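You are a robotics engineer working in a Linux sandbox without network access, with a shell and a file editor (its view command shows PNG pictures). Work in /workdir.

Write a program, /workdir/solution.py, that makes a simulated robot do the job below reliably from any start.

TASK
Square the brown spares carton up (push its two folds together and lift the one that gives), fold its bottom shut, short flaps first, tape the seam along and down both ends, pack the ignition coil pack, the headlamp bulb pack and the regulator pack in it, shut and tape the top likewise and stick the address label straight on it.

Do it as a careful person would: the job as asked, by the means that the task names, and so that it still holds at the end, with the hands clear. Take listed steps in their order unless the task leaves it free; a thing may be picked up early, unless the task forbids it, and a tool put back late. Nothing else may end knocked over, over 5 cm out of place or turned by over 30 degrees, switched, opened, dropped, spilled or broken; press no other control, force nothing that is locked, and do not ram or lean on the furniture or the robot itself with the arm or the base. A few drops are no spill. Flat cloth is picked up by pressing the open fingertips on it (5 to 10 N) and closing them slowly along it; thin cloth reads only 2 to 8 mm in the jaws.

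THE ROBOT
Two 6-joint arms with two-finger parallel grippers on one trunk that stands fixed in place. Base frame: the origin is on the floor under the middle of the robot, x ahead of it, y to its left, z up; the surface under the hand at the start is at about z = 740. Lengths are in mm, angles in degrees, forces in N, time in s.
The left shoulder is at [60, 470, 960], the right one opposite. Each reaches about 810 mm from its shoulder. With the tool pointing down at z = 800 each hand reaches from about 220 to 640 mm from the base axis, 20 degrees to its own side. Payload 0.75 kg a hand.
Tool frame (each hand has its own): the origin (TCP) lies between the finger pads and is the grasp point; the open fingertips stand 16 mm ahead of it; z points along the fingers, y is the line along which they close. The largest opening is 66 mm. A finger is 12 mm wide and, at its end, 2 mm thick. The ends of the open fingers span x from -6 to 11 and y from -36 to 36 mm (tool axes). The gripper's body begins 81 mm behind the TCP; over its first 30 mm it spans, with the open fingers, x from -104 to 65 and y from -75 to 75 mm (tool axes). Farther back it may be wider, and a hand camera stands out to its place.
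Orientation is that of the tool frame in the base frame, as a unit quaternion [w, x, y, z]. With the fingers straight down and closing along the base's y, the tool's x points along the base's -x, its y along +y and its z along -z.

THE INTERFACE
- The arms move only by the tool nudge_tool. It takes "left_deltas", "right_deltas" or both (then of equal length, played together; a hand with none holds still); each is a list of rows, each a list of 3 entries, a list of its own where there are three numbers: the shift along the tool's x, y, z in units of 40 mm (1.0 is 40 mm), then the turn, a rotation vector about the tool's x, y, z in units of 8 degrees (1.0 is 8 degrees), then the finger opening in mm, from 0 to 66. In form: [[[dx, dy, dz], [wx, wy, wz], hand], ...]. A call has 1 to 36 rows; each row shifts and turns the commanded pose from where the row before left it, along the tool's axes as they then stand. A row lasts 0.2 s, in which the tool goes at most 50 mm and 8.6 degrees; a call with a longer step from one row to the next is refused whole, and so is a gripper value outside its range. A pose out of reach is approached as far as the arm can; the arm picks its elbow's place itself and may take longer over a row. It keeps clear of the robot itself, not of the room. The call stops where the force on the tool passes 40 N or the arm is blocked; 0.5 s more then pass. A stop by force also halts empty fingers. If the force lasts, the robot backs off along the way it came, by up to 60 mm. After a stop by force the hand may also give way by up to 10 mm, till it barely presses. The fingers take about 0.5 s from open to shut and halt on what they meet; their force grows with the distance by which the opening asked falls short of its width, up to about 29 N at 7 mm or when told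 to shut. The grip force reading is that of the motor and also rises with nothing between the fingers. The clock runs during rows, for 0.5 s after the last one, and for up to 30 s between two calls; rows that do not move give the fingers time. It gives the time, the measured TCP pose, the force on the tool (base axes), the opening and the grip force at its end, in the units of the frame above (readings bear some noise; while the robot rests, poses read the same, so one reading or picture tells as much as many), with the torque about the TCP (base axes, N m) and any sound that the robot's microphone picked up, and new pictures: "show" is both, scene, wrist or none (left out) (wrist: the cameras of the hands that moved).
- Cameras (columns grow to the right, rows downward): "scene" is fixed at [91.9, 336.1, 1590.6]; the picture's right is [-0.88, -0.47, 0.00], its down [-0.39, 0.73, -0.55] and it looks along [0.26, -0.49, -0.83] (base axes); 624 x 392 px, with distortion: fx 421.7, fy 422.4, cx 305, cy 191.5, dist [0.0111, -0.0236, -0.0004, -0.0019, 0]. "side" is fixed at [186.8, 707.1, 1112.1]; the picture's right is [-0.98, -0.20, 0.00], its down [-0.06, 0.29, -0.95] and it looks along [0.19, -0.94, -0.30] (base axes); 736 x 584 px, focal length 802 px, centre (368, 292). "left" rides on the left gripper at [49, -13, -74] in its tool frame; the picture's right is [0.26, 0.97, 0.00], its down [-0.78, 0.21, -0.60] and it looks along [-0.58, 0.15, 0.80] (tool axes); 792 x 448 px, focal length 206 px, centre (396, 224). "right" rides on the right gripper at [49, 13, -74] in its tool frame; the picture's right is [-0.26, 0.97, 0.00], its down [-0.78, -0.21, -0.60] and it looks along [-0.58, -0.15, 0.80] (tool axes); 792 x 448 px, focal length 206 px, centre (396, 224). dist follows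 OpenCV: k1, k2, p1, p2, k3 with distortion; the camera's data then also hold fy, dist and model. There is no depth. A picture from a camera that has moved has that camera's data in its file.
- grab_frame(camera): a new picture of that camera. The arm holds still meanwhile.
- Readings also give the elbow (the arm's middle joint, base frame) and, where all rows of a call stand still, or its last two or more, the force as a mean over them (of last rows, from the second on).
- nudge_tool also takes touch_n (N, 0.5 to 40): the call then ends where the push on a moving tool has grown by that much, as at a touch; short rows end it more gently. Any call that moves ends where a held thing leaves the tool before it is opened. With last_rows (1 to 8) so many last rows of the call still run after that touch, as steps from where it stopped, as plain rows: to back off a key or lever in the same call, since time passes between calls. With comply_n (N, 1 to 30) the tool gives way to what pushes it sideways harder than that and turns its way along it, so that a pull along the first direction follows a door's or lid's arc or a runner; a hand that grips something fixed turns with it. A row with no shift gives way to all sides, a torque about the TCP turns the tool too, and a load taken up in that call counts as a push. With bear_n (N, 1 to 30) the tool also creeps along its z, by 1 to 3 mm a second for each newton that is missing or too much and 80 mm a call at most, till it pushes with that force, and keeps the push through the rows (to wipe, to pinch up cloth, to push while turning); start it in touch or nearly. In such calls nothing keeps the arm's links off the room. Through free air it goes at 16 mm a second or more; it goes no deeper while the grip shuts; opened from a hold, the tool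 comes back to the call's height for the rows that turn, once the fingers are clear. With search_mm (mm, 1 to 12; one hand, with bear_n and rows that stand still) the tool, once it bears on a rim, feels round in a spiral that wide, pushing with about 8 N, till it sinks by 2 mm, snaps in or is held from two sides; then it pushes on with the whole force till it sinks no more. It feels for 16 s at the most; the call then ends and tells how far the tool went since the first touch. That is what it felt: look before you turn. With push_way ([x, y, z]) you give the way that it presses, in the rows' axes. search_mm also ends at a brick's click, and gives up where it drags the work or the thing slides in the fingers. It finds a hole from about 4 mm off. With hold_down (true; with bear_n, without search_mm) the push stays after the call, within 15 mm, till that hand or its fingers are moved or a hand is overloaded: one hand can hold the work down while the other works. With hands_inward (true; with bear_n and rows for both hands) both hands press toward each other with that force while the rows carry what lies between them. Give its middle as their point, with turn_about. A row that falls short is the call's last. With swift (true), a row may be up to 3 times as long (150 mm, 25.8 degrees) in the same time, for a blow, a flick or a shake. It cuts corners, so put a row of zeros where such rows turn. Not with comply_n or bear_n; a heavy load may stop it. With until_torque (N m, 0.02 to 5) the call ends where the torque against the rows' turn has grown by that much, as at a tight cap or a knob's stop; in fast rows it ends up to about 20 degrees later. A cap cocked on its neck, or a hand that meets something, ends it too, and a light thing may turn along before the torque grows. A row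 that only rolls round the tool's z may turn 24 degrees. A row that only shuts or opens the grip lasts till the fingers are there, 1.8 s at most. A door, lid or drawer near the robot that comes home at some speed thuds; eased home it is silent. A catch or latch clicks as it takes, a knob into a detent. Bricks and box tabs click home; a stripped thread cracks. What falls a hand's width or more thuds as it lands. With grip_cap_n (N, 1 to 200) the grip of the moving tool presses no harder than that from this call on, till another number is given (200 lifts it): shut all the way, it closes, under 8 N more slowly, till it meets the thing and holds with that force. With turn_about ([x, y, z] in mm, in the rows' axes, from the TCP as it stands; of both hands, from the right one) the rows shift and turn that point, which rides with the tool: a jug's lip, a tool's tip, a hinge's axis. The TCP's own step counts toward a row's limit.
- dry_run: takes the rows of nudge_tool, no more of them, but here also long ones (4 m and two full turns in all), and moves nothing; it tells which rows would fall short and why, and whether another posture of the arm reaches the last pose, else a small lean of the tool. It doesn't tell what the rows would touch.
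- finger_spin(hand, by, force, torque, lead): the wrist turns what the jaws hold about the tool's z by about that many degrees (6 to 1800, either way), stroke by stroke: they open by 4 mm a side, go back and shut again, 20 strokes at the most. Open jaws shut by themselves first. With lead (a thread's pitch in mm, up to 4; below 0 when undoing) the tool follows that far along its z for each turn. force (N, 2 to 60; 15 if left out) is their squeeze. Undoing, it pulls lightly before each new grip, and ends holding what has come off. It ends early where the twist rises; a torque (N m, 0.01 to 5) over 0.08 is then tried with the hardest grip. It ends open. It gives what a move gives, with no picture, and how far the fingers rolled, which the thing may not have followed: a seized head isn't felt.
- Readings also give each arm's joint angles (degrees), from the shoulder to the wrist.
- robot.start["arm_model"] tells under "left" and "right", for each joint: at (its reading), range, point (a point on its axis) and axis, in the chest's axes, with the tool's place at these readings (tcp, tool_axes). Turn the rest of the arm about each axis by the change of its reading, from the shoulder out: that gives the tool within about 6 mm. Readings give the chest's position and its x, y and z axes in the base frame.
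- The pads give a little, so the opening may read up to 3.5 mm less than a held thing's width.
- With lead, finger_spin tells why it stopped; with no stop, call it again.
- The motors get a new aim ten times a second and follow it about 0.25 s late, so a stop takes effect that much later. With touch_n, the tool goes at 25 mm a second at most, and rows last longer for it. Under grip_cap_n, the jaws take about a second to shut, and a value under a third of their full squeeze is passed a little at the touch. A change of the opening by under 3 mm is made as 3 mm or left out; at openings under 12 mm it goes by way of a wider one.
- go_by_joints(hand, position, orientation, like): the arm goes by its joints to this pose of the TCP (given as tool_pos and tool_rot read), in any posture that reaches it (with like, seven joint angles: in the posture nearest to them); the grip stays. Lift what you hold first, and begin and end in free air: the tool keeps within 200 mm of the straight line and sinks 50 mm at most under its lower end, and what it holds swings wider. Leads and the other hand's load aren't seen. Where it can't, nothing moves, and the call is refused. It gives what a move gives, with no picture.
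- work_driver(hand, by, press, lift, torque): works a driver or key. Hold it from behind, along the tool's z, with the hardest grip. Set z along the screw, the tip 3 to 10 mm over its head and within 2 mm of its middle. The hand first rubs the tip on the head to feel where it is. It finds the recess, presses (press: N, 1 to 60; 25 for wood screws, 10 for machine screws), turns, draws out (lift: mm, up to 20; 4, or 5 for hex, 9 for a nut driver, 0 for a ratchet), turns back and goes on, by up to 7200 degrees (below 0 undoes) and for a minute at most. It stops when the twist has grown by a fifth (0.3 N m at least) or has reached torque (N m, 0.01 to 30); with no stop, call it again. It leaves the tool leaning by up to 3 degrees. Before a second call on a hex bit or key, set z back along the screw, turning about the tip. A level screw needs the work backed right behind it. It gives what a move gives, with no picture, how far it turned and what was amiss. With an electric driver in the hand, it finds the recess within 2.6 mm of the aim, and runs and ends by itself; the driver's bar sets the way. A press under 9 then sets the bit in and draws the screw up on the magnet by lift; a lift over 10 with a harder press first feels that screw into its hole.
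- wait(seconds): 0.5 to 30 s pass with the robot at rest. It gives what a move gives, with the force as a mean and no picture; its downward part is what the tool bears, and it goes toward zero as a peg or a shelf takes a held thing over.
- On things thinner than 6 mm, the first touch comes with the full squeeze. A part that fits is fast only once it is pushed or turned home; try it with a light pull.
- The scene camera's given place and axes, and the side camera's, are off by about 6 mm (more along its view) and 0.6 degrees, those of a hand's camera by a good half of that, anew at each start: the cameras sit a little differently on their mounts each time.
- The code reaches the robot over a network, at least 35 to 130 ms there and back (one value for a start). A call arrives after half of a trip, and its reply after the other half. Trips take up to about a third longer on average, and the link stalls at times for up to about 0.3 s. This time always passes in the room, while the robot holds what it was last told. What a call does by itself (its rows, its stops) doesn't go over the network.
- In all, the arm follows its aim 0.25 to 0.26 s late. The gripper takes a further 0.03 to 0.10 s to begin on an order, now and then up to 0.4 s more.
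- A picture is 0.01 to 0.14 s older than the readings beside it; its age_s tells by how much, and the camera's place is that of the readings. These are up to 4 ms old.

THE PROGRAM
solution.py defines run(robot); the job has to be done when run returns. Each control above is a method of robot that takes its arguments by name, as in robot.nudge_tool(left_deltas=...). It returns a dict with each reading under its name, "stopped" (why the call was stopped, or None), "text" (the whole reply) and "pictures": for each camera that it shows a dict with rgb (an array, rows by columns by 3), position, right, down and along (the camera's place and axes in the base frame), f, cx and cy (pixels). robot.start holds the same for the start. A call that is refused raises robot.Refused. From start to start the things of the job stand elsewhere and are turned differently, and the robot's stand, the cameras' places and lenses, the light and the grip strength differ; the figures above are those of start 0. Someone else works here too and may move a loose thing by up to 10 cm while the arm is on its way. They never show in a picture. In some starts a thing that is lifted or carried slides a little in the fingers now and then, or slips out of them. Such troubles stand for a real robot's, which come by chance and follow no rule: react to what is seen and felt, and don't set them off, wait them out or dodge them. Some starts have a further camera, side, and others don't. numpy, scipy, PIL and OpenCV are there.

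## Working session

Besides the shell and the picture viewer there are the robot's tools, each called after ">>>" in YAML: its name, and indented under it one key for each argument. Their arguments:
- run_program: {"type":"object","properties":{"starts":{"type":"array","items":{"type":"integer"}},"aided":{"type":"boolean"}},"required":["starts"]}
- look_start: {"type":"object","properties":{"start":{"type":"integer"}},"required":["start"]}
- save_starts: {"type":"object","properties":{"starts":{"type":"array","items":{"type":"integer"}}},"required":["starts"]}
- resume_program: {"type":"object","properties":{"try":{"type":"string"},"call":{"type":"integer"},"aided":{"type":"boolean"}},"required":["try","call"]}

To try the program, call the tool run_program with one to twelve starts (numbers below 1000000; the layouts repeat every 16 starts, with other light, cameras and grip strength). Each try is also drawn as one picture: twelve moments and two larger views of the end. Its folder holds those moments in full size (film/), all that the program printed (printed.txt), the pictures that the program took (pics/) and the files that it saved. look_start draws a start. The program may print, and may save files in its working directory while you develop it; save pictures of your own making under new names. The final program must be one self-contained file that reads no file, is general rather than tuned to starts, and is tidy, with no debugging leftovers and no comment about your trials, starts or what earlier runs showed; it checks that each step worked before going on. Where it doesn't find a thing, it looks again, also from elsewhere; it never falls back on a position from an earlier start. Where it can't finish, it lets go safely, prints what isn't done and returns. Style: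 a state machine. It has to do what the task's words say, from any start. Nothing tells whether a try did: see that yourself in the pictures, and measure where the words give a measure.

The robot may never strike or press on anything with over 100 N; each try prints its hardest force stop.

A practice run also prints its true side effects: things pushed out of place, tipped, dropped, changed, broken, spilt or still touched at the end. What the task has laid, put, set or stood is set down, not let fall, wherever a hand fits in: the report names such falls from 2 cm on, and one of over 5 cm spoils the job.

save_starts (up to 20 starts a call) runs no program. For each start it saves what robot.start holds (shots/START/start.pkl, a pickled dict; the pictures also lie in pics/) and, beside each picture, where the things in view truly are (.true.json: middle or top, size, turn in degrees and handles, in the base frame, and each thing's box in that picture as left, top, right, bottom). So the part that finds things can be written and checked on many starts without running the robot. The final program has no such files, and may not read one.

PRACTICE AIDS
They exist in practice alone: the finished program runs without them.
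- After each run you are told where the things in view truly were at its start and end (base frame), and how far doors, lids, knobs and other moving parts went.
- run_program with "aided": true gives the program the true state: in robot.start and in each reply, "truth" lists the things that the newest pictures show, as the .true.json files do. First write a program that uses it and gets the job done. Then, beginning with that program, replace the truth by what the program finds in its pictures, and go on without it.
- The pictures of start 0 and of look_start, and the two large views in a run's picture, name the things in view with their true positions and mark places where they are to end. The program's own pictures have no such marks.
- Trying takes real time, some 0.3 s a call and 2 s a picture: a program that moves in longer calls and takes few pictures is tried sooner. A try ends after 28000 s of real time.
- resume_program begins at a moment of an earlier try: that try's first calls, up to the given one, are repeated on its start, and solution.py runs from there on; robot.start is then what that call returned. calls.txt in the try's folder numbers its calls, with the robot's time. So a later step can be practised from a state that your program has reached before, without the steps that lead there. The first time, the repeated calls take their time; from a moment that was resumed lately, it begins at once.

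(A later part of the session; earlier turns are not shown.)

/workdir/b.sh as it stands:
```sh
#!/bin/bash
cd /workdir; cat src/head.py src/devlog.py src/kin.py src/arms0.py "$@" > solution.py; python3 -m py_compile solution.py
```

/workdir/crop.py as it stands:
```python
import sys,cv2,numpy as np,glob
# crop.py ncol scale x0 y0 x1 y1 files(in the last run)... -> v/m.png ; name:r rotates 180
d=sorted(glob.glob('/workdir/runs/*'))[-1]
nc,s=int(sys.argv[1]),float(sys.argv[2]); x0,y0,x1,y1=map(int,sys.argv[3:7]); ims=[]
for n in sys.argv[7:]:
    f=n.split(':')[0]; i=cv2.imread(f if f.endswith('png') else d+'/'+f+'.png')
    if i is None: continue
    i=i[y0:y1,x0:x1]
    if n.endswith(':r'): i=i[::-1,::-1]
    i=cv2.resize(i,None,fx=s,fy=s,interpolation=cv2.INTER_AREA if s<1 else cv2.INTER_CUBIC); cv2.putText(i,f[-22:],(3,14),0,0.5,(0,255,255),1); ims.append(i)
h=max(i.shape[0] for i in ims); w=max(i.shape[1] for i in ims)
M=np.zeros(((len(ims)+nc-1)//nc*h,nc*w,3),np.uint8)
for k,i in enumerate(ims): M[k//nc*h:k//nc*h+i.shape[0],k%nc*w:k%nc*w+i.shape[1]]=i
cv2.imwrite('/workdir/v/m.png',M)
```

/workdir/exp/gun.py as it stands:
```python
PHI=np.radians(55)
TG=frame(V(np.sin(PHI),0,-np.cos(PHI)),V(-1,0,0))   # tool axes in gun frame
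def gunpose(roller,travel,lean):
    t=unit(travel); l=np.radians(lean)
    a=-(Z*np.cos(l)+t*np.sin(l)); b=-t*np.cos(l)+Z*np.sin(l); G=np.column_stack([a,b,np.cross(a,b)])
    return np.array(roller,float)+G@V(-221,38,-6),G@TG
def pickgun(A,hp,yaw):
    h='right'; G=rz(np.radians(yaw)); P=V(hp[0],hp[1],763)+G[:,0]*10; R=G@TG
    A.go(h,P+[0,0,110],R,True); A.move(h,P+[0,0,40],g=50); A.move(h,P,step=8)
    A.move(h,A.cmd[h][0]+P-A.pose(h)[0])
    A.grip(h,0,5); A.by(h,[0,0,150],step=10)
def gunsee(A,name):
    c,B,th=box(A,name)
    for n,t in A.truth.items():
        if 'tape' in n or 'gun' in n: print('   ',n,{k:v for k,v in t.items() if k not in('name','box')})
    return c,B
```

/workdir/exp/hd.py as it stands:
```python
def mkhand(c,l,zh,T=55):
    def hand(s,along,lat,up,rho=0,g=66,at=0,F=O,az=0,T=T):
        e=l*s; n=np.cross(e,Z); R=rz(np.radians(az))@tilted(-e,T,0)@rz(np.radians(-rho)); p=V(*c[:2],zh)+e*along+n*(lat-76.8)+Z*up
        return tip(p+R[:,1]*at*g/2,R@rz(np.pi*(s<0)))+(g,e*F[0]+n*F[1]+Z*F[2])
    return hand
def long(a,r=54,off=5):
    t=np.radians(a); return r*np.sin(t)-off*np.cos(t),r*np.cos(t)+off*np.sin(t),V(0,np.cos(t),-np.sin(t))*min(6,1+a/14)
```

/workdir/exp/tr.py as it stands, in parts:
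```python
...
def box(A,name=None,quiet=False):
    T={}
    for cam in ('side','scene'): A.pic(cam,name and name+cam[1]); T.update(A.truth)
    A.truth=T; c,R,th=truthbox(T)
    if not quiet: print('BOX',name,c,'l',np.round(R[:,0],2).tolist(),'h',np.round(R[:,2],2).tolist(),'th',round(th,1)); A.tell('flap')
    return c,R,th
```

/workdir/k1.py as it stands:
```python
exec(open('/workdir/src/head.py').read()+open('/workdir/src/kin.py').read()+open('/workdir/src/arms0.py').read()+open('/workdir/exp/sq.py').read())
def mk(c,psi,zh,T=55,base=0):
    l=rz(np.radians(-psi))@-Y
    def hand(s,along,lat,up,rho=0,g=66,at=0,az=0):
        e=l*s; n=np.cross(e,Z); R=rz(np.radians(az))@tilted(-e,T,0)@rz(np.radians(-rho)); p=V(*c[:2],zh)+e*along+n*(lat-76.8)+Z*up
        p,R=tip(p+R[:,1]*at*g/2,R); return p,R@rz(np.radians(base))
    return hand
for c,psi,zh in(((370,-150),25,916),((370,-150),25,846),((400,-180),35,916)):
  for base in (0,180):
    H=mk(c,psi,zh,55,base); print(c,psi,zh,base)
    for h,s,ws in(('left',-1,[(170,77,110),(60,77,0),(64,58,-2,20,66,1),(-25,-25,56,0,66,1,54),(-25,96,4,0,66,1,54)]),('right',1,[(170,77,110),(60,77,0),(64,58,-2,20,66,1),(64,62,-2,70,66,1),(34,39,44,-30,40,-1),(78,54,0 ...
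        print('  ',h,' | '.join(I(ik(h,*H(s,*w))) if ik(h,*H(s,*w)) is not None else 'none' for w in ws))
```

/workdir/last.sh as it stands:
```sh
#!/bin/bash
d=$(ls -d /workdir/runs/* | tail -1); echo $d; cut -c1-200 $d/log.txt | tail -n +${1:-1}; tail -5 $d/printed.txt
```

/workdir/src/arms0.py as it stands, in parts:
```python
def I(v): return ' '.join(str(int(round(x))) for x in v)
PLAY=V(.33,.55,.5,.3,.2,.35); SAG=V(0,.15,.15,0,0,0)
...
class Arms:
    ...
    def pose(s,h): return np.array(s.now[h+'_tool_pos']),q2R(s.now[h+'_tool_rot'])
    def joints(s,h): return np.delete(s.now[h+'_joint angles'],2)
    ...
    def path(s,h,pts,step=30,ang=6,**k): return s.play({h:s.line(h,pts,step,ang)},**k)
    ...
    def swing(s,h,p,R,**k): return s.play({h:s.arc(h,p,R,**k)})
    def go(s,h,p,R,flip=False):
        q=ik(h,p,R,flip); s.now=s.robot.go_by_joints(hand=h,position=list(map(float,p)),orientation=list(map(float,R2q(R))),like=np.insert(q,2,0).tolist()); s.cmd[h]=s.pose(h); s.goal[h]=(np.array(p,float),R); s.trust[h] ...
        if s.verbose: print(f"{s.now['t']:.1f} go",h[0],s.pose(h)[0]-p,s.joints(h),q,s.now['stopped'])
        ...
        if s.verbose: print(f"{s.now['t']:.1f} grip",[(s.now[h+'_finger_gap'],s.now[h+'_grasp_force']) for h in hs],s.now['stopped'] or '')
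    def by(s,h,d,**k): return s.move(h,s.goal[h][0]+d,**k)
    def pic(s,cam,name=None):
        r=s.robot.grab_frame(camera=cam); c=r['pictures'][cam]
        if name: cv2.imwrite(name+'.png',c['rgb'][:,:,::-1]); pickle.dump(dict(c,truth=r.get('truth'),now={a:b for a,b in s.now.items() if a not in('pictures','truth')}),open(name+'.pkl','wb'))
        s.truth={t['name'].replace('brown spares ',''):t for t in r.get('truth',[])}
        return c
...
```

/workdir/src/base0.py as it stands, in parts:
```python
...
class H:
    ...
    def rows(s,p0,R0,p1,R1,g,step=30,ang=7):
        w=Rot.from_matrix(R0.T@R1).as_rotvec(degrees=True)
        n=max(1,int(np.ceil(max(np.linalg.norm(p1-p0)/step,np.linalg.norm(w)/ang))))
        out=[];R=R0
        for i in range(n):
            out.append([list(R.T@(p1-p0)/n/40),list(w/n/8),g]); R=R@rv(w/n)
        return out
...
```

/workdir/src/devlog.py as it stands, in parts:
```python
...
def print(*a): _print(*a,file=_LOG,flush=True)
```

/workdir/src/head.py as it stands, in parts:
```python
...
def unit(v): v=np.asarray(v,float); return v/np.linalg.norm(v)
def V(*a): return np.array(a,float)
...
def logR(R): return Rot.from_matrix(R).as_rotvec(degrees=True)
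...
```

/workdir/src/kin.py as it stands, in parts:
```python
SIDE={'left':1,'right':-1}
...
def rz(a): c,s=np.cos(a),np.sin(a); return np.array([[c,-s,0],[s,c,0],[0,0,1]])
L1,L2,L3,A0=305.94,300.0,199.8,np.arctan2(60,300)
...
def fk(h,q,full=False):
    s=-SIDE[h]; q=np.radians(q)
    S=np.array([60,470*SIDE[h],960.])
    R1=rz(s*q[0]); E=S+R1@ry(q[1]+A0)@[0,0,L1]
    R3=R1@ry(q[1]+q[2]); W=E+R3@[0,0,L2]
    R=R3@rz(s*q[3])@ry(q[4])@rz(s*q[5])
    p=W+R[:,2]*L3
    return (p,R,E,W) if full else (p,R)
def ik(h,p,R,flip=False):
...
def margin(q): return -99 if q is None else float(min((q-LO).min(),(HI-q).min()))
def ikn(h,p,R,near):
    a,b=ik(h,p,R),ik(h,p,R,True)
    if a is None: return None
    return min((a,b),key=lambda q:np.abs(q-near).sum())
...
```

```bash
cd /workdir && cat > k5.py <<'E'
exec(open('k1.py').read().split('for c,psi')[0]+open('exp/gun.py').read())
PATH=((-125,-50,10),(-125,0,10),(-110,12,20),(0,12,30),(110,12,45),(125,-55,50),(125,-55,25))
def reach(h,p,R): return np.linalg.norm(p-R[:,2]*L3-V(60,470*SIDE[h],960))
for c in((370,-177),(380,-230),(400,-150)):
 for zh in (918,848):
  print(c,zh)
  for psi in range(-60,91,15):
   o=f'  {psi:4d}'
   for d in(1,-1):
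    t=d*rz(np.radians(-psi))@-Y; C=V(*c,zh); Ps=[gunpose(C+t*al+Z*up,t,lean) for al,up,lean in PATH]
    o+=f'   d={d}: reach {max(reach("right",*P) for P in Ps):.0f} m '+' '.join(f'{min(margin(ik("right",*P,f)) for P in Ps):4.0f}' for f in(0,1))
   print(o)
E
python3 k5.py
```

```text
(370, -177) 918
   -60   d=1: reach 753 m  -99  -99   d=-1: reach 505 m    0   -4
   -45   d=1: reach 702 m  -99  -99   d=-1: reach 539 m    3   -2
   -30   d=1: reach 656 m  -99  -99   d=-1: reach 610 m  -99  -99
   -15   d=1: reach 664 m  -99  -99   d=-1: reach 679 m  -99  -99
     0   d=1: reach 666 m  -99  -99   d=-1: reach 739 m  -99  -99
    15   d=1: reach 662 m  -99  -99   d=-1: reach 788 m  -99  -99
    30   d=1: reach 652 m  -99  -99   d=-1: reach 824 m  -99  -99
    45   d=1: reach 636 m  -99  -99   d=-1: reach 847 m  -99  -99
    60   d=1: reach 615 m  -99  -99   d=-1: reach 855 m  -99  -99
    75   d=1: reach 590 m   12   11   d=-1: reach 850 m  -99  -99
    90   d=1: reach 563 m    8   -2   d=-1: reach 831 m  -99  -99
(370, -177) 848
   -60   d=1: reach 740 m  -99  -99   d=-1: reach 461 m   10   -4
   -45   d=1: reach 681 m  -99  -99   d=-1: reach 510 m   -2   -1
   -30   d=1: reach 622 m  -99  -99   d=-1: reach 591 m   -3    3
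   -15   d=1: reach 631 m  -99  -99   d=-1: reach 664 m  -99  -99
     0   d=1: reach 633 m  -99  -99   d=-1: reach 725 m  -99  -99
    15   d=1: reach 629 m  -99  -99   d=-1: reach 775 m  -99  -99
    30   d=1: reach 618 m  -99  -99   d=-1: reach 812 m  -99  -99
    45   d=1: reach 602 m   18   -1   d=-1: reach 834 m  -99  -99
    60   d=1: reach 579 m    8    8   d=-1: reach 843 m  -99  -99
    75   d=1: reach 553 m    1   14   d=-1: reach 838 m  -99  -99
    90   d=1: reach 523 m    8   -1   d=-1: reach 819 m  -99  -99
(380, -230) 918
   -60   d=1: reach 751 m  -99  -99   d=-1: reach 499 m   -3    1
   -45   d=1: reach 705 m  -99  -99   d=-1: reach 494 m   11    4
   -30   d=1: reach 650 m  -99  -99   d=-1: reach 564 m   -1   -2
   -15   d=1: reach 639 m  -99  -99   d=-1: reach 630 m  -99  -99
     0   d=1: reach 644 m  -99  -99   d=-1: reach 693 m  -99  -99
    15   d=1: reach 642 m  -99  -99   d=-1: reach 745 m  -99  -99
    30   d=1: reach 635 m  -99  -99   d=-1: reach 785 m  -99  -99
    45   d=1: reach 622 m  -99  -99   d=-1: reach 813 m  -99  -99
    60   d=1: reach 604 m    4  -17   d=-1: reach 827 m  -99  -99
    75   d=1: reach 581 m   13   10   d=-1: reach 828 m  -99  -99
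    90   d=1: reach 555 m    5   -1   d=-1: reach 816 m  -99  -99
(380, -230) 848
   -60   d=1: reach 738 m  -99  -99   d=-1: reach 454 m    2    2
   -45   d=1: reach 686 m  -99  -99   d=-1: reach 460 m   10    6
   -30   d=1: reach 624 m  -99  -99   d=-1: reach 540 m    5   -1
   -15   d=1: reach 604 m  -11  -32   d=-1: reach 614 m  -99  -99
     0   d=1: reach 609 m  -99  -99   d=-1: reach 678 m  -99  -99
    15   d=1: reach 608 m  -99  -99   d=-1: reach 731 m  -99  -99
    30   d=1: reach 600 m   11  -10   d=-1: reach 772 m  -99  -99
    45   d=1: reach 586 m   22   -3   d=-1: reach 800 m  -99  -99
    60   d=1: reach 567 m   10   -5   d=-1: reach 815 m  -99  -99
    75   d=1: reach 543 m    9    9   d=-1: reach 816 m  -99  -99
    90   d=1: reach 515 m   18   -0   d=-1: reach 803 m  -99  -99
(400, -150) 918
   -60   d=1: reach 788 m  -99  -99   d=-1: reach 534 m   -3   -3
   -45   d=1: reach 735 m  -99  -99   d=-1: reach 563 m    3   -3
   -30   d=1: reach 690 m  -99  -99   d=-1: reach 637 m  -99  -99
   -15   d=1: reach 699 m  -99  -99   d=-1: reach 710 m  -99  -99
     0   d=1: reach 701 m  -99  -99   d=-1: reach 773 m  -99  -99
    15   d=1: reach 697 m  -99  -99   d=-1: reach 824 m  -99  -99
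    30   d=1: reach 687 m  -99  -99   d=-1: reach 862 m  -99  -99
    45   d=1: reach 670 m  -99  -99   d=-1: reach 885 m  -99  -99
    60   d=1: reach 648 m  -99  -99   d=-1: reach 895 m  -99  -99
    75   d=1: reach 622 m  -99  -99   d=-1: reach 890 m  -99  -99
    90   d=1: reach 594 m    3   -0   d=-1: reach 870 m  -99  -99
(400, -150) 848
   -60   d=1: reach 775 m  -99  -99   d=-1: reach 492 m    6   -3
   -45   d=1: reach 715 m  -99  -99   d=-1: reach 534 m   -2   -3
   -30   d=1: reach 658 m  -99  -99   d=-1: reach 620 m  -99  -99
   -15   d=1: reach 667 m  -99  -99   d=-1: reach 695 m  -99  -99
     0   d=1: reach 670 m  -99  -99   d=-1: reach 760 m  -99  -99
    15   d=1: reach 666 m  -99  -99   d=-1: reach 811 m  -99  -99
    30   d=1: reach 655 m  -99  -99   d=-1: reach 850 m  -99  -99
    45   d=1: reach 637 m  -99  -99   d=-1: reach 874 m  -99  -99
    60   d=1: reach 614 m  -99  -99   d=-1: reach 883 m  -99  -99
    75   d=1: reach 587 m   16   17   d=-1: reach 878 m  -99  -99
    90   d=1: reach 556 m   17    1   d=-1: reach 858 m  -99  -99
```

```bash
cd /workdir
cat > exp/e1.py <<'E'
def run(robot):
    A=Arms(robot); h='right'
    c,B=gunsee(A,'b'); hand=mkhand(c,B[:,0],c[2]+50.5)
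    L=lambda lat,up,F=O:hand(-1,-25,lat,up,0,66,1,F,54,58)
    A.path('left',[L(66,8,-Z*6)]+[L(*long(a,57,6)[:2],long(a)[2]*(a-50)/40) for a in(80,65,50)]+[L(10,75)],free=False)
    c,B=gunsee(A,'t0'); hand=mkhand(c,B[:,0],c[2]+50.5)
    def P(a,F,up=0):
        lat,z,_=long(a,60,3.5); return hand(-1,80,76.8,z+up+4,0,min(66,2*(76.8-lat)),0,-Z*F,0,45)
    A.path('left',[hand(-1,20,20,100,0,66,0,O,25,50),P(50,0,50)]); A.path('left',[P(50,0,12)]); gunsee(A,'t1')
    A.path('left',[P(a,np.interp(a,(50,60,90),(0,10,13))) for a in np.linspace(50,90,12)]+[P(90,16)],free=False); gunsee(A,'t2')
E
./b.sh exp/sq.py exp/tr.py exp/hd.py exp/gun.py exp/e1.py
```

```text
(no output)
```

>>> resume_program:
  try: "048_start0"
  call: 119
  aided: true

```text
start 0: the program ran to its end; ended at 175 s after 12 calls; force stops 0; side effects: pk carton back bottom is still touched; pk carton front bottom is still touched; pk gun is still touched; picture: runs/050_start0/film.png
truly, at the start (base frame, mm): brown spares carton middle [387.0, -150.0, 742.0], turned -90.0 degrees; ignition coil pack middle [332.0, 198.0, 770.0], turned -90.0 degrees; brown spares carton inside top [342.0, -150.0, 818.0], turned -90.0 degrees; headlamp bulb pack middle [287.0, 90.0, 771.0], turned -90.0 degrees; regulator pack middle [377.0, 90.0, 767.0], turned -90.0 degrees; address label middle [506.0, 120.0, 815.0], turned -90.0 degrees; small goods board middle [332.0, 130.0, 744.0], turned -90.0 degrees; label feeder middle [532.0, 120.0, 777.0], turned -90.0 degrees; brown spares carton left bottom flap middle [302.0, -115.0, 748.0], turned to 0.0 degrees (shut 90.0, open 0.0); brown spares carton front bottom flap middle [298.0, -150.0, 742.0], turned to 0.0 degrees (shut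 90.0, open 0.0); brown spares carton left wall middle [387.0, -115.0, 748.0], turned to 2.0 degrees (shut 90.0, open 0.0); brown spares carton left top flap middle [472.0, -115.0, 748.0], turned to 0.0 degrees (shut 90.0, open 0.0); brown spares carton back bottom flap middle [298.0, -300.0, 751.0], turned to 0.0 degrees (shut 90.0, open 0.0); brown spares carton back wall middle [387.0, -300.0, 751.0], turned to 178.0 degrees (shut 90.0, open 0.0); brown spares carton front top flap middle [476.0, -150.0, 742.0], turned to 0.0 degrees (shut 90.0, open 0.0); brown spares carton back top flap middle [476.0, -300.0, 751.0], turned to 0.0 degrees (shut 90.0, open 0.0)
truly, at the end (base frame, mm): brown spares carton middle [278.0, -180.0, 867.0], turned -100.0 degrees; ignition coil pack middle [332.0, 198.0, 770.0], turned -90.0 degrees; brown spares carton inside top [354.0, -192.0, 911.0], turned -100.0 degrees; headlamp bulb pack middle [287.0, 90.0, 771.0], turned -90.0 degrees; regulator pack middle [371.0, 86.0, 767.0], turned -87.0 degrees; address label middle [506.0, 120.0, 815.0], turned -90.0 degrees; brown spares carton left bottom flap middle [364.0, -123.0, 914.0], turned to 89.5 degrees (shut 90.0, open 0.0); brown spares carton left wall middle [372.0, -85.0, 866.0], turned to 87.4 degrees (shut 90.0, open 0.0); brown spares carton front bottom flap middle [315.0, -186.0, 922.0], turned to 83.2 degrees (shut 90.0, open 0.0); red tape gun middle [403.0, -525.0, 899.0], turned 13.0 degrees; brown spares carton back bottom flap middle [391.0, -205.0, 921.0], turned to 84.7 degrees (shut 90.0, open 0.0); brown spares carton back wall middle [428.0, -212.0, 867.0], turned to 92.6 degrees (shut 90.0, open 0.0); brown spares carton left top flap middle [372.0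, -86.0, 782.0], turned to 0.0 degrees (shut 90.0, open 0.0); brown spares carton right bottom flap middle [342.0, -269.0, 914.0], turned to 89.6 degrees (shut 90.0, open 0.0); brown spares carton front top flap middle [279.0, -180.0, 778.0], turned to 1.8 degrees (shut 90.0, open 0.0); brown spares carton back top flap middle [428.0, -212.0, 778.0], turned to 0.7 degrees (shut 90.0, open 0.0)
truly, parts that move: brown spares carton left bottom flap turns from 90 (shut) to 0 (open) degrees: 0 at the start, 0 to 89.7 on the way, 89.5 at the end; brown spares carton front bottom flap turns from 90 (shut) to 0 (open) degrees: 0 at the start, 0 to 89 on the way, 83.2 at the end; brown spares carton left wall turns from 90 (shut) to 0 (open) degrees: 2 at the start, 2 to 87.5 on the way, 87.4 at the end; brown spares carton left top flap turns from 90 (shut) to 0 (open) degrees: 0 at the start, 0 to 0 on the way, 0 at the end; brown spares carton back bottom flap turns from 90 (shut) to 0 (open) degrees: 0 at the start, 0 to 84.7 on the way, 84.7 at the end; brown spares carton back wall turns from 90 (shut) to 0 (open) degrees: 178 at the start, 92.5 to 178 on the way, 92.6 at the end; brown spares carton front top flap turns from 90 (shut) to 0 (open) degrees: 0 at the start, -1.2 to 1.9 on the way, 1.8 at the end; brown spares carton back top flap turns from 90 (shut) to 0 (open) degrees: 0 at the start, 0 to 0.7 on the way, 0.7 at the end
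```

```bash
cd /workdir && ./last.sh | grep -v 'red tape'; python3 crop.py 3 1 150 20 650 440 t0i t1i t2i
```

```text
/workdir/runs/050_start0
resumed (np.float64(1.1000000000000227), '/workdir/runs/048_start0/states.pkl')
BOX b [ 383.7 -179.6  866.2] l [-0.2, -0.98, 0.0] h [-0.0, -0.0, -1.0] th 87.4
   TRUTH back B:53; front B:89; front T:-1; left B:90; right B:90; right T:-0
166.5 l 255 -211 1033 err -25 -9 32 est 8 -12 -14 g 65.8 
BOX t0 [ 355.5 -197.   866.2] l [-0.18, -0.98, 0.0] h [-0.0, -0.0, -1.0] th 87.5
   TRUTH back B:53; front B:53; front T:2; left B:89; right B:89; right T:-0
169.3 l 358 -112 1061 err -15 -5 38 est 5 -5 -13 g 65.8 
170.3 l 362 -115 1013 err -11 -8 28 est 4 -3 -10 g 65.8 
BOX t1 [ 355.5 -197.   866.2] l [-0.18, -0.98, -0.0] h [0.0, 0.0, -1.0] th 87.5
   TRUTH back B:53; front B:53; front T:2; left B:89; left T:0; right B:89
174.8 l 361 -111 940 err -11 -4 4 est 5 -6 -17 g 33.0 
BOX t2 [ 353.  -195.7  866.6] l [-0.17, -0.99, 0.0] h [0.0, -0.0, -1.0] th 87.4
   TRUTH back B:85; back T:1; front B:83; front T:2; left B:90; left T:0; right B:90
```

View /workdir/v/m.png

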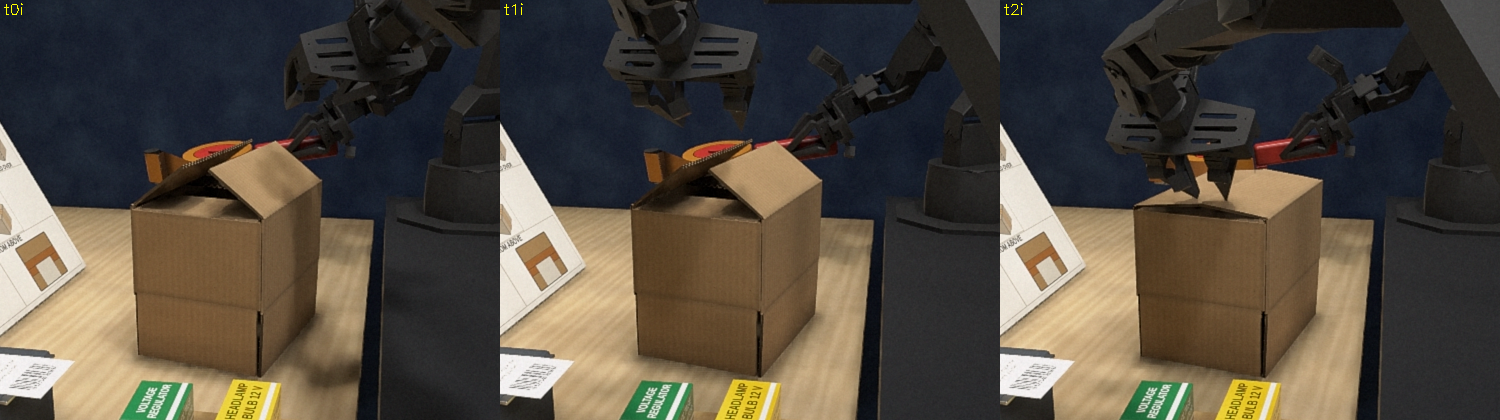

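```bash
cd /workdir
cat > k6.py <<'E'
exec(open('k1.py').read().split('for c,psi')[0]+open('exp/gun.py').read())
t=V(.17,.985,0); C=V(353,-196,918)
for al,up,lean in((-175,20,10),(-160,-45,10),(-125,-45,10),(-125,-45,25),(-125,0,10),(-110,12,20),(-50,12,10),(0,12,10),(50,12,10),(110,12,10),(125,-50,30)):
    P=gunpose(C+t*al+Z*up,t,lean); print(al,up,lean,I(P[0]),[I(q) for q in (ik('right',*P),ik('right',*P,True)) if q is not None])
E
python3 k6.py
```

```text
-175 20 10 329 -368 1162 ['43 -25 102 -33 87 -134', '43 -25 102 147 -87 46']
-160 -45 10 332 -354 1097 ['45 -24 114 -34 78 -125', '45 -24 114 146 -78 55']
-125 -45 10 338 -319 1097 ['49 -19 110 -35 79 -120', '49 -19 110 145 -79 60']
-125 -45 25 348 -262 1089 ['58 -2 96 -42 92 -120', '58 -2 96 138 -92 60']
-125 0 10 338 -319 1142 ['49 -18 101 -35 86 -125', '49 -18 101 145 -86 55']
-110 12 20 347 -266 1151 ['57 -4 87 -40 98 -126', '57 -4 87 140 -98 54']
-50 12 10 351 -245 1154 ['56 -5 85 -36 92 -121', '56 -5 85 144 -92 59']
0 12 10 359 -196 1154 ['59 4 75 -36 95 -120', '59 4 75 144 -95 60']
50 12 10 368 -147 1154 ['62 14 61 -37 100 -120', '62 14 61 143 -100 60']
110 12 10 378 -88 1154 ['64 32 32 -39 109 -125', '64 32 32 141 -109 55']
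125 -50 30 393 3 1078 []
```

```bash
cd /workdir && python3 - <<'E'
s=open('src/arms0.py').read()
s=s.replace("    def by(s,h,d","""    def sync(s,h):
        s.cmd[h]=fk(h,ikn(h,*s.pose(h),s.joints(h))+PLAY*s.way[h]-SAG); s.goal[h]=s.pose(h); s.push[h]=np.zeros(6)
    def by(s,h,d""")
open('src/arms0.py','w').write(s)
E
cat > exp/e1.py <<'E'
def run(robot):
    A=Arms(robot); h='right'
    A.by('left',-Z*12,free=False)
    c,B=gunsee(A,'b'); t=-unit(B[:,0]*[1,1,0]); C=c+Z*52
    G=lambda al,up,lean,side=0:gunpose(C+t*al+Z*up+np.cross(Z,t)*side,t,lean)
    A.by(h,Z*130); A.go(h,*G(-200,40,10),False); gunsee(A,'g1')
    A.path(h,[G(-160,-45,10)]); A.path(h,[G(-150,-45,10)]); gunsee(A,'g2'); A.pic('right','g2r')
E
./b.sh exp/sq.py exp/tr.py exp/hd.py exp/gun.py exp/e1.py; tail -1 runs/050_start0/calls.txt
```

```text
131 174.9 s grab_frame
```

>>> resume_program:
  try: "050_start0"
  call: 131
  aided: true

```text
start 0: the program crashed; ended at 178 s after 5 calls; force stops 0; side effects: pk carton back bottom is still touched; pk carton front bottom is still touched; pk gun is still touched; picture: runs/051_start0/film.png
truly, at the start (base frame, mm): brown spares carton middle [387.0, -150.0, 742.0], turned -90.0 degrees; ignition coil pack middle [332.0, 198.0, 770.0], turned -90.0 degrees; brown spares carton inside top [342.0, -150.0, 818.0], turned -90.0 degrees; headlamp bulb pack middle [287.0, 90.0, 771.0], turned -90.0 degrees; regulator pack middle [377.0, 90.0, 767.0], turned -90.0 degrees; address label middle [506.0, 120.0, 815.0], turned -90.0 degrees; small goods board middle [332.0, 130.0, 744.0], turned -90.0 degrees; label feeder middle [532.0, 120.0, 777.0], turned -90.0 degrees; brown spares carton left bottom flap middle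 [302.0, -115.0, 748.0], turned to 0.0 degrees (shut 90.0, open 0.0); brown spares carton front bottom flap middle [298.0, -150.0, 742.0], turned to 0.0 degrees (shut 90.0, open 0.0); brown spares carton left wall middle [387.0, -115.0, 748.0], turned to 2.0 degrees (shut 90.0, open 0.0); brown spares carton left top flap middle [472.0, -115.0, 748.0], turned to 0.0 degrees (shut 90.0, open 0.0); brown spares carton back bottom flap middle [298.0, -300.0, 751.0], turned to 0.0 degrees (shut 90.0, open 0.0); brown spares carton back wall middle [387.0, -300.0, 751.0], turned to 178.0 degrees (shut 90.0, open 0.0); brown spares carton front top flap middle [476.0, -150.0, 742.0], turned to 0.0 degrees (shut 90.0, open 0.0); brown spares carton back top flap middle [476.0, -300.0, 751.0], turned to 0.0 degrees (shut 90.0, open 0.0)
truly, at the end (base frame, mm): brown spares carton middle [278.0, -180.0, 866.0], turned -100.0 degrees; ignition coil pack middle [332.0, 198.0, 770.0], turned -90.0 degrees; brown spares carton inside top [354.0, -193.0, 911.0], turned -100.0 degrees; headlamp bulb pack middle [287.0, 90.0, 771.0], turned -90.0 degrees; regulator pack middle [371.0, 86.0, 767.0], turned -87.0 degrees; address label middle [506.0, 120.0, 815.0], turned -90.0 degrees; brown spares carton left bottom flap middle [364.0, -123.0, 913.0], turned to 90.0 degrees (shut 90.0, open 0.0); brown spares carton left wall middle [372.0, -86.0, 866.0], turned to 87.4 degrees (shut 90.0, open 0.0); brown spares carton front bottom flap middle [316.0, -186.0, 917.0], turned to 89.9 degrees (shut 90.0, open 0.0); red tape gun middle [401.0, -536.0, 1012.0], turned 11.0 degrees; brown spares carton back bottom flap middle [391.0, -205.0, 917.0], turned to 90.3 degrees (shut 90.0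, open 0.0); brown spares carton back wall middle [428.0, -212.0, 866.0], turned to 92.6 degrees (shut 90.0, open 0.0); brown spares carton left top flap middle [372.0, -86.0, 782.0], turned to 0.0 degrees (shut 90.0, open 0.0); brown spares carton right bottom flap middle [342.0, -269.0, 913.0], turned to 90.0 degrees (shut 90.0, open 0.0); brown spares carton front top flap middle [279.0, -180.0, 778.0], turned to 1.8 degrees (shut 90.0, open 0.0); brown spares carton back top flap middle [428.0, -212.0, 778.0], turned to 0.7 degrees (shut 90.0, open 0.0)
truly, parts that move: brown spares carton left bottom flap turns from 90 (shut) to 0 (open) degrees: 0 at the start, 0 to 90 on the way, 90 at the end; brown spares carton front bottom flap turns from 90 (shut) to 0 (open) degrees: 0 at the start, 0 to 89.9 on the way, 89.9 at the end; brown spares carton left wall turns from 90 (shut) to 0 (open) degrees: 2 at the start, 2 to 87.5 on the way, 87.4 at the end; brown spares carton left top flap turns from 90 (shut) to 0 (open) degrees: 0 at the start, 0 to 0 on the way, 0 at the end; brown spares carton back bottom flap turns from 90 (shut) to 0 (open) degrees: 0 at the start, 0 to 90.3 on the way, 90.3 at the end; brown spares carton back wall turns from 90 (shut) to 0 (open) degrees: 178 at the start, 92.5 to 178 on the way, 92.6 at the end; brown spares carton front top flap turns from 90 (shut) to 0 (open) degrees: 0 at the start, -1.2 to 1.9 on the way, 1.8 at the end; brown spares carton back top flap turns from 90 (shut) to 0 (open) degrees: 0 at the start, 0 to 0.7 on the way, 0.7 at the end
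Traceback (most recent call last):
  File "solution.py", line 278, in run
    A.by(h,Z*130); A.go(h,*G(-200,40,10),False); gunsee(A,'g1')
                   ~~~~^^^^^^^^^^^^^^^^^^^^^^^^
  File "solution.py", line 169, in go
    q=ik(h,p,R,flip); s.now=s.robot.go_by_joints(hand=h,position=list(map(float,p)),orientation=list(map(float,R2q(R))),like=np.insert(q,2,0).tolist()); s.cmd[h]=s.pose(h); s.goal[h]=(np.array(p,float),R); s.trust[h]=1.; s.way[h]=np.zeros(6); s.keep()
                            ~~~~~~~~~~~~~~~~~~~~^^^^^^^^^^^^^^^^^^^^^^^^^^^^^^^^^^^^^^^^^^^^^^^^^^^^^^^^^^^^^^^^^^^^^^^^^^^^^^^^^^^^^^^^^^^^^^^^^^^^^^^
Refused: it found no way there; nothing moved
```

```bash
cd /workdir && cat > two.py <<'E'
import sys,cv2,numpy as np,glob
# two.py name... : scene crop + side for each name, one row each
d=sorted(glob.glob('/workdir/runs/*'))[-1]; rows=[]
for n in sys.argv[1:]:
    a=cv2.imread(f'{d}/{n}c.png'); b=cv2.imread(f'{d}/{n}i.png')
    if a is None: continue
    a=cv2.resize(a[0:280,170:450],None,fx=1.5,fy=1.5,interpolation=cv2.INTER_CUBIC); b=b[:420,150:600]; r=np.hstack([a,b]); cv2.putText(r,n,(3,14),0,.5,(0,255,255),1); rows.append(r)
if len(rows)%2 and len(rows)>1: rows.append(rows[0]*0)
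M=np.vstack([np.hstack(rows[i:i+2]) for i in range(0,len(rows),2)]) if rows else np.zeros((20,20,3),np.uint8)
cv2.imwrite('/workdir/v/m.png',M)
E
./last.sh; python3 two.py g1 g2; tail -1 runs/051_start0/calls.txt
```

```text
/workdir/runs/051_start0
resumed (np.float64(0.2999999999999261), '/workdir/runs/050_start0/states.pkl')
175.7 l 361 -111 933 err -11 -4 10 est 5 -8 -19 g 32.8 
BOX b [ 353.  -196.   866.3] l [-0.17, -0.99, -0.0] h [0.0, 0.0, -1.0] th 87.4
   TRUTH back B:90; back T:1; front B:90; front T:2; left B:90; left T:0; right B:90
    red tape gun {'centre': [403.0, -525.0, 900.0], 'size': [307.0, 125.0, 58.0], 'yaw': 13.0, 'tilt': 10, 'foot_top_z': [842.0, 957.0], 'handles': [[317.0, -562.0, 915.0]]}
177.5 r 340 -580 1044 err 2 2 1 est -4 -1 2 g 21.6 
           ~~~~~~~~~~~~^^
Refused: it found no way there; nothing moved
135 177.5 s nudge_tool[ WARN:0@0.008] global loadsave.cpp:275 findDecoder imread_('/workdir/runs/051_start0/g1c.png'): can't open/read file: check file path/integrity
[ WARN:0@0.008] global loadsave.cpp:275 findDecoder imread_('/workdir/runs/051_start0/g1i.png'): can't open/read file: check file path/integrity
[ WARN:0@0.008] global loadsave.cpp:275 findDecoder imread_('/workdir/runs/051_start0/g2c.png'): can't open/read file: check file path/integrity
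[ WARN:0@0.008] global loadsave.cpp:275 findDecoder imread_('/workdir/runs/051_start0/g2i.png'): can't open/read file: check file path/integrity
```

View /workdir/v/m.png

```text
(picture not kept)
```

```bash
cd /workdir && cat > k6.py <<'E'
exec(open('k1.py').read().split('for c,psi')[0]+open('exp/gun.py').read())
def gunpts(p,R):
    G=R@TG.T; o=p-G@V(-114,-25,-6); return o+G@V(107,-63,0),o
for W in ([(-50,-29,143,-116,-52,84),(40,-30,102,-30,87,-134)],[(-50,-29,143,-116,-52,84),(-45,-40,120,-70,-10,20),(-45,-40,120,-70,10,20),(40,-30,102,-30,87,-134)]):
  print()
  for a,b in zip(W,W[1:]):
    for k in np.linspace(0,1,7):
        q=V(*a)+(V(*b)-a)*k; p,R=fk('right',q); print(I(q),'| tcp',I(p),'| roller',I(gunpts(p,R)[0]))
E
python3 k6.py
```

```text
-50 -29 143 -116 -52 84 | tcp 339 -582 1016 | roller 563 -582 1025
-35 -29 136 -102 -29 48 | tcp 405 -596 1094 | roller 618 -549 1145
-20 -29 129 -87 -6 11 | tcp 440 -587 1165 | roller 650 -519 1205
-5 -30 122 -73 18 -25 | tcp 447 -562 1207 | roller 663 -502 1198
10 -30 116 -59 41 -61 | tcp 433 -517 1214 | roller 632 -468 1123
25 -30 109 -44 64 -98 | tcp 392 -453 1198 | roller 517 -404 1018
40 -30 102 -30 87 -134 | tcp 316 -385 1181 | roller 318 -365 958

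-50 -29 143 -116 -52 84 | tcp 339 -582 1016 | roller 563 -582 1025
-49 -31 139 -108 -45 73 | tcp 359 -611 1067 | roller 579 -616 1114
-48 -33 135 -101 -38 63 | tcp 370 -636 1122 | roller 580 -642 1201
-48 -34 132 -93 -31 52 | tcp 370 -656 1178 | roller 569 -663 1282
-47 -36 128 -85 -24 41 | tcp 361 -671 1233 | roller 548 -681 1356
-46 -38 124 -78 -17 31 | tcp 345 -682 1282 | roller 521 -695 1421
-45 -40 120 -70 -10 20 | tcp 324 -688 1326 | roller 490 -707 1475
-45 -40 120 -70 -10 20 | tcp 324 -688 1326 | roller 490 -707 1475
-45 -40 120 -70 -7 20 | tcp 318 -697 1323 | roller 484 -729 1470
-45 -40 120 -70 -3 20 | tcp 311 -706 1319 | roller 477 -750 1464
-45 -40 120 -70 0 20 | tcp 304 -714 1315 | roller 468 -770 1458
-45 -40 120 -70 3 20 | tcp 297 -722 1311 | roller 458 -790 1452
-45 -40 120 -70 7 20 | tcp 289 -730 1307 | roller 447 -808 1445
-45 -40 120 -70 10 20 | tcp 280 -737 1303 | roller 436 -827 1438
-45 -40 120 -70 10 20 | tcp 280 -737 1303 | roller 436 -827 1438
-31 -38 117 -63 23 -6 | tcp 319 -705 1294 | roller 512 -776 1382
-17 -37 114 -57 36 -31 | tcp 352 -659 1275 | roller 572 -701 1297
-2 -35 111 -50 48 -57 | tcp 375 -598 1251 | roller 591 -600 1192
12 -33 108 -43 61 -83 | tcp 379 -527 1225 | roller 551 -489 1086
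26 -32 105 -37 74 -108 | tcp 360 -452 1201 | roller 451 -401 1002
40 -30 102 -30 87 -134 | tcp 316 -385 1181 | roller 318 -365 958
```

```bash
cd /workdir && cat > exp/e1.py <<'E'
def run(robot):
    A=Arms(robot); h='right'
    c,B,_=box(A,'b'); t=-unit(B[:,0]*[1,1,0]); C=c+Z*52
    G=lambda al,up,lean,side=0:gunpose(C+t*al+Z*up+np.cross(Z,t)*side,t,lean)
    A.swing(h,*G(-200,40,10),flip=False); print(A.joints(h)); gunsee(A,'g1')
    A.path(h,[G(-160,-45,10)]); A.path(h,[G(-150,-45,10)]); gunsee(A,'g2'); A.pic('right','g2r')
E
./b.sh exp/sq.py exp/tr.py exp/hd.py exp/gun.py exp/e1.py
```

```text
(no output)
```

>>> resume_program:
  try: "051_start0"
  call: 135
  aided: true

```text
start 0: the program ran to its end; ended at 191 s after 11 calls; force stops 0; side effects: pk carton back bottom is still touched; pk carton front bottom is still touched; pk gun is still touched; picture: runs/052_start0/film.png
truly, at the start (base frame, mm): brown spares carton middle [387.0, -150.0, 742.0], turned -90.0 degrees; ignition coil pack middle [332.0, 198.0, 770.0], turned -90.0 degrees; brown spares carton inside top [342.0, -150.0, 818.0], turned -90.0 degrees; headlamp bulb pack middle [287.0, 90.0, 771.0], turned -90.0 degrees; regulator pack middle [377.0, 90.0, 767.0], turned -90.0 degrees; address label middle [506.0, 120.0, 815.0], turned -90.0 degrees; small goods board middle [332.0, 130.0, 744.0], turned -90.0 degrees; label feeder middle [532.0, 120.0, 777.0], turned -90.0 degrees; brown spares carton left bottom flap middle [302.0, -115.0, 748.0], turned to 0.0 degrees (shut 90.0, open 0.0); brown spares carton front bottom flap middle [298.0, -150.0, 742.0], turned to 0.0 degrees (shut 90.0, open 0.0); brown spares carton left wall middle [387.0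, -115.0, 748.0], turned to 2.0 degrees (shut 90.0, open 0.0); brown spares carton left top flap middle [472.0, -115.0, 748.0], turned to 0.0 degrees (shut 90.0, open 0.0); brown spares carton back bottom flap middle [298.0, -300.0, 751.0], turned to 0.0 degrees (shut 90.0, open 0.0); brown spares carton back wall middle [387.0, -300.0, 751.0], turned to 178.0 degrees (shut 90.0, open 0.0); brown spares carton front top flap middle [476.0, -150.0, 742.0], turned to 0.0 degrees (shut 90.0, open 0.0); brown spares carton back top flap middle [476.0, -300.0, 751.0], turned to 0.0 degrees (shut 90.0, open 0.0)
truly, at the end (base frame, mm): brown spares carton middle [278.0, -180.0, 866.0], turned -100.0 degrees; ignition coil pack middle [332.0, 198.0, 770.0], turned -90.0 degrees; brown spares carton inside top [354.0, -193.0, 911.0], turned -100.0 degrees; headlamp bulb pack middle [287.0, 90.0, 771.0], turned -90.0 degrees; regulator pack middle [371.0, 86.0, 767.0], turned -87.0 degrees; address label middle [506.0, 120.0, 815.0], turned -90.0 degrees; brown spares carton left bottom flap middle [364.0, -123.0, 913.0], turned to 90.0 degrees (shut 90.0, open 0.0); brown spares carton left wall middle [372.0, -86.0, 866.0], turned to 87.4 degrees (shut 90.0, open 0.0); brown spares carton front bottom flap middle [316.0, -186.0, 917.0], turned to 89.9 degrees (shut 90.0, open 0.0); red tape gun middle [359.0, -379.0, 1037.0], turned -51.0 degrees; brown spares carton back bottom flap middle [391.0, -205.0, 917.0], turned to 90.3 degrees (shut 90.0, open 0.0); brown spares carton back wall middle [428.0, -212.0, 866.0], turned to 92.6 degrees (shut 90.0, open 0.0); brown spares carton left top flap middle [372.0, -86.0, 782.0], turned to 0.0 degrees (shut 90.0, open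 0.0); brown spares carton right bottom flap middle [342.0, -269.0, 913.0], turned to 90.0 degrees (shut 90.0, open 0.0); brown spares carton front top flap middle [279.0, -180.0, 778.0], turned to 1.8 degrees (shut 90.0, open 0.0); brown spares carton back top flap middle [428.0, -212.0, 778.0], turned to 0.7 degrees (shut 90.0, open 0.0)
truly, parts that move: brown spares carton left bottom flap turns from 90 (shut) to 0 (open) degrees: 0 at the start, 0 to 90 on the way, 90 at the end; brown spares carton front bottom flap turns from 90 (shut) to 0 (open) degrees: 0 at the start, 0 to 89.9 on the way, 89.9 at the end; brown spares carton left wall turns from 90 (shut) to 0 (open) degrees: 2 at the start, 2 to 87.4 on the way, 87.4 at the end; brown spares carton left top flap turns from 90 (shut) to 0 (open) degrees: 0 at the start, 0 to 0 on the way, 0 at the end; brown spares carton back bottom flap turns from 90 (shut) to 0 (open) degrees: 0 at the start, 0 to 90.3 on the way, 90.3 at the end; brown spares carton back wall turns from 90 (shut) to 0 (open) degrees: 178 at the start, 92.6 to 178 on the way, 92.6 at the end; brown spares carton front top flap turns from 90 (shut) to 0 (open) degrees: 0 at the start, 0 to 1.8 on the way, 1.8 at the end; brown spares carton back top flap turns from 90 (shut) to 0 (open) degrees: 0 at the start, 0 to 0.7 on the way, 0.7 at the end
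```

```bash
cd /workdir && ./last.sh; python3 two.py g1 g2; tail -1 runs/052_start0/calls.txt
```

```text
/workdir/runs/052_start0
resumed (np.float64(0.29999999999999716), '/workdir/runs/051_start0/states.pkl')
BOX b [ 353.  -196.   866.3] l [-0.17, -0.99, -0.0] h [0.0, 0.0, -1.0] th 87.4
   TRUTH back B:90; back T:1; front B:90; front T:2; left B:90; left T:0; right B:90
188.6 r 329 -394 1178 err 3 -1 -4 est -5 2 6 g 21.6 
[  37.7  -26.8  100.3  -31.6   88.4 -140.9]
BOX g1 [ 353.  -196.   866.3] l [-0.17, -0.99, -0.0] h [0.0, 0.0, -1.0] th 87.4
   TRUTH back B:90; back T:1; front B:90; front T:2; left B:90; left T:0; right B:90
    red tape gun {'centre': [351.0, -432.0, 1122.0], 'size': [307.0, 125.0, 58.0], 'yaw': -53.0, 'tilt': 104, 'foot_top_z': [955.0, 1288.0], 'handles': [[333.0, -388.0, 1204.0]]}
190.1 r 332 -355 1094 err -1 -1 -3 est 0 1 2 g 21.6 
190.8 r 335 -345 1093 err 1 -1 -4 est -2 2 4 g 21.6 
BOX g2 [ 353.  -196.   866.3] l [-0.17, -0.99, -0.0] h [0.0, 0.0, -1.0] th 87.4
   TRUTH back B:90; back T:1; front B:90; front T:2; left B:90; left T:0; right B:90
    red tape gun {'centre': [359.0, -379.0, 1037.0], 'size': [307.0, 125.0, 58.0], 'yaw': -51.0, 'tilt': 104, 'foot_top_z': [870.0, 1203.0], 'handles': [[340.0, -336.0, 1120.0]]}
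146 191.1 s grab_frame
```

View /workdir/v/m.png

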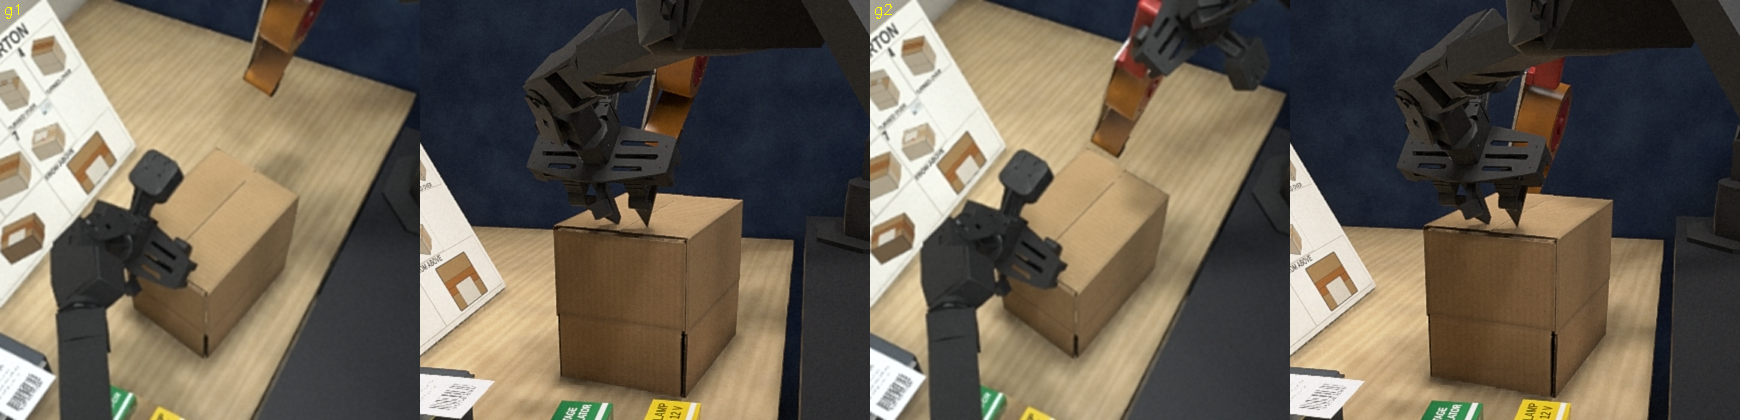

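```bash
cd /workdir && cat >> exp/gun.py <<'E'
def inhand(A,h='right'):
    """gun axes and roller in the tool frame, from truth"""
    t=A.truth['red tape gun']; p,R=A.pose(h); d=unit(V(*t['centre'])-t['handles'][0]); G0=R@TG.T
    G=Rot.align_vectors([d,G0[:,1]],[unit(V(93.4,17,0)),Y],weights=[100,1])[0].as_matrix(); ro=V(*t['centre'])+G@V(137.6,-55,0)
    print('   roller',ro,'in tool',R.T@(ro-p),'turn',logR(R.T@G@TG)); return R.T@G,R.T@(ro-p)
def gunat(held,roller,travel,lean,F=O):
    t=unit(travel); l=np.radians(lean); a=-(Z*np.cos(l)+t*np.sin(l)); b=-t*np.cos(l)+Z*np.sin(l); R=np.column_stack([a,b,np.cross(a,b)])@held[0].T
    return roller-R@held[1],R,None,np.r_[F,np.cross(R@held[1]/1000,F)]
E
cat > exp/e1.py <<'E'
def run(robot):
    A=Arms(robot); h='right'
    c,B=gunsee(A,'b'); t=-unit(B[:,0]*[1,1,0]); C=c+Z*52
    held=inhand(A)
    G=lambda al,up,lean,F=O:gunat(held,C+t*al+Z*up,t,lean,F)
    A.path(h,[G(-150,-45,12)]); gunsee(A,'g1'); held=inhand(A)
    A.path(h,[G(-140,-45,12)]); A.path(h,[G(-125,-45,12),G(-125,-45,12,t*5)],step=5,free=False); gunsee(A,'g2'); inhand(A)
    A.path(h,[G(-125,-10,12,t*5)],step=5,free=False); gunsee(A,'g3'); inhand(A)
    A.path(h,[G(-125,0,12,t*5),G(-121.5,8.5,12,t*5-Z*4),G(-113,12,15,t*3-Z*8),G(-50,12,20,t*3-Z*8)],step=6,free=False); gunsee(A,'g4'); inhand(A)
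E
./b.sh exp/sq.py exp/tr.py exp/hd.py exp/gun.py exp/e1.py
```

```text
(no output)
```

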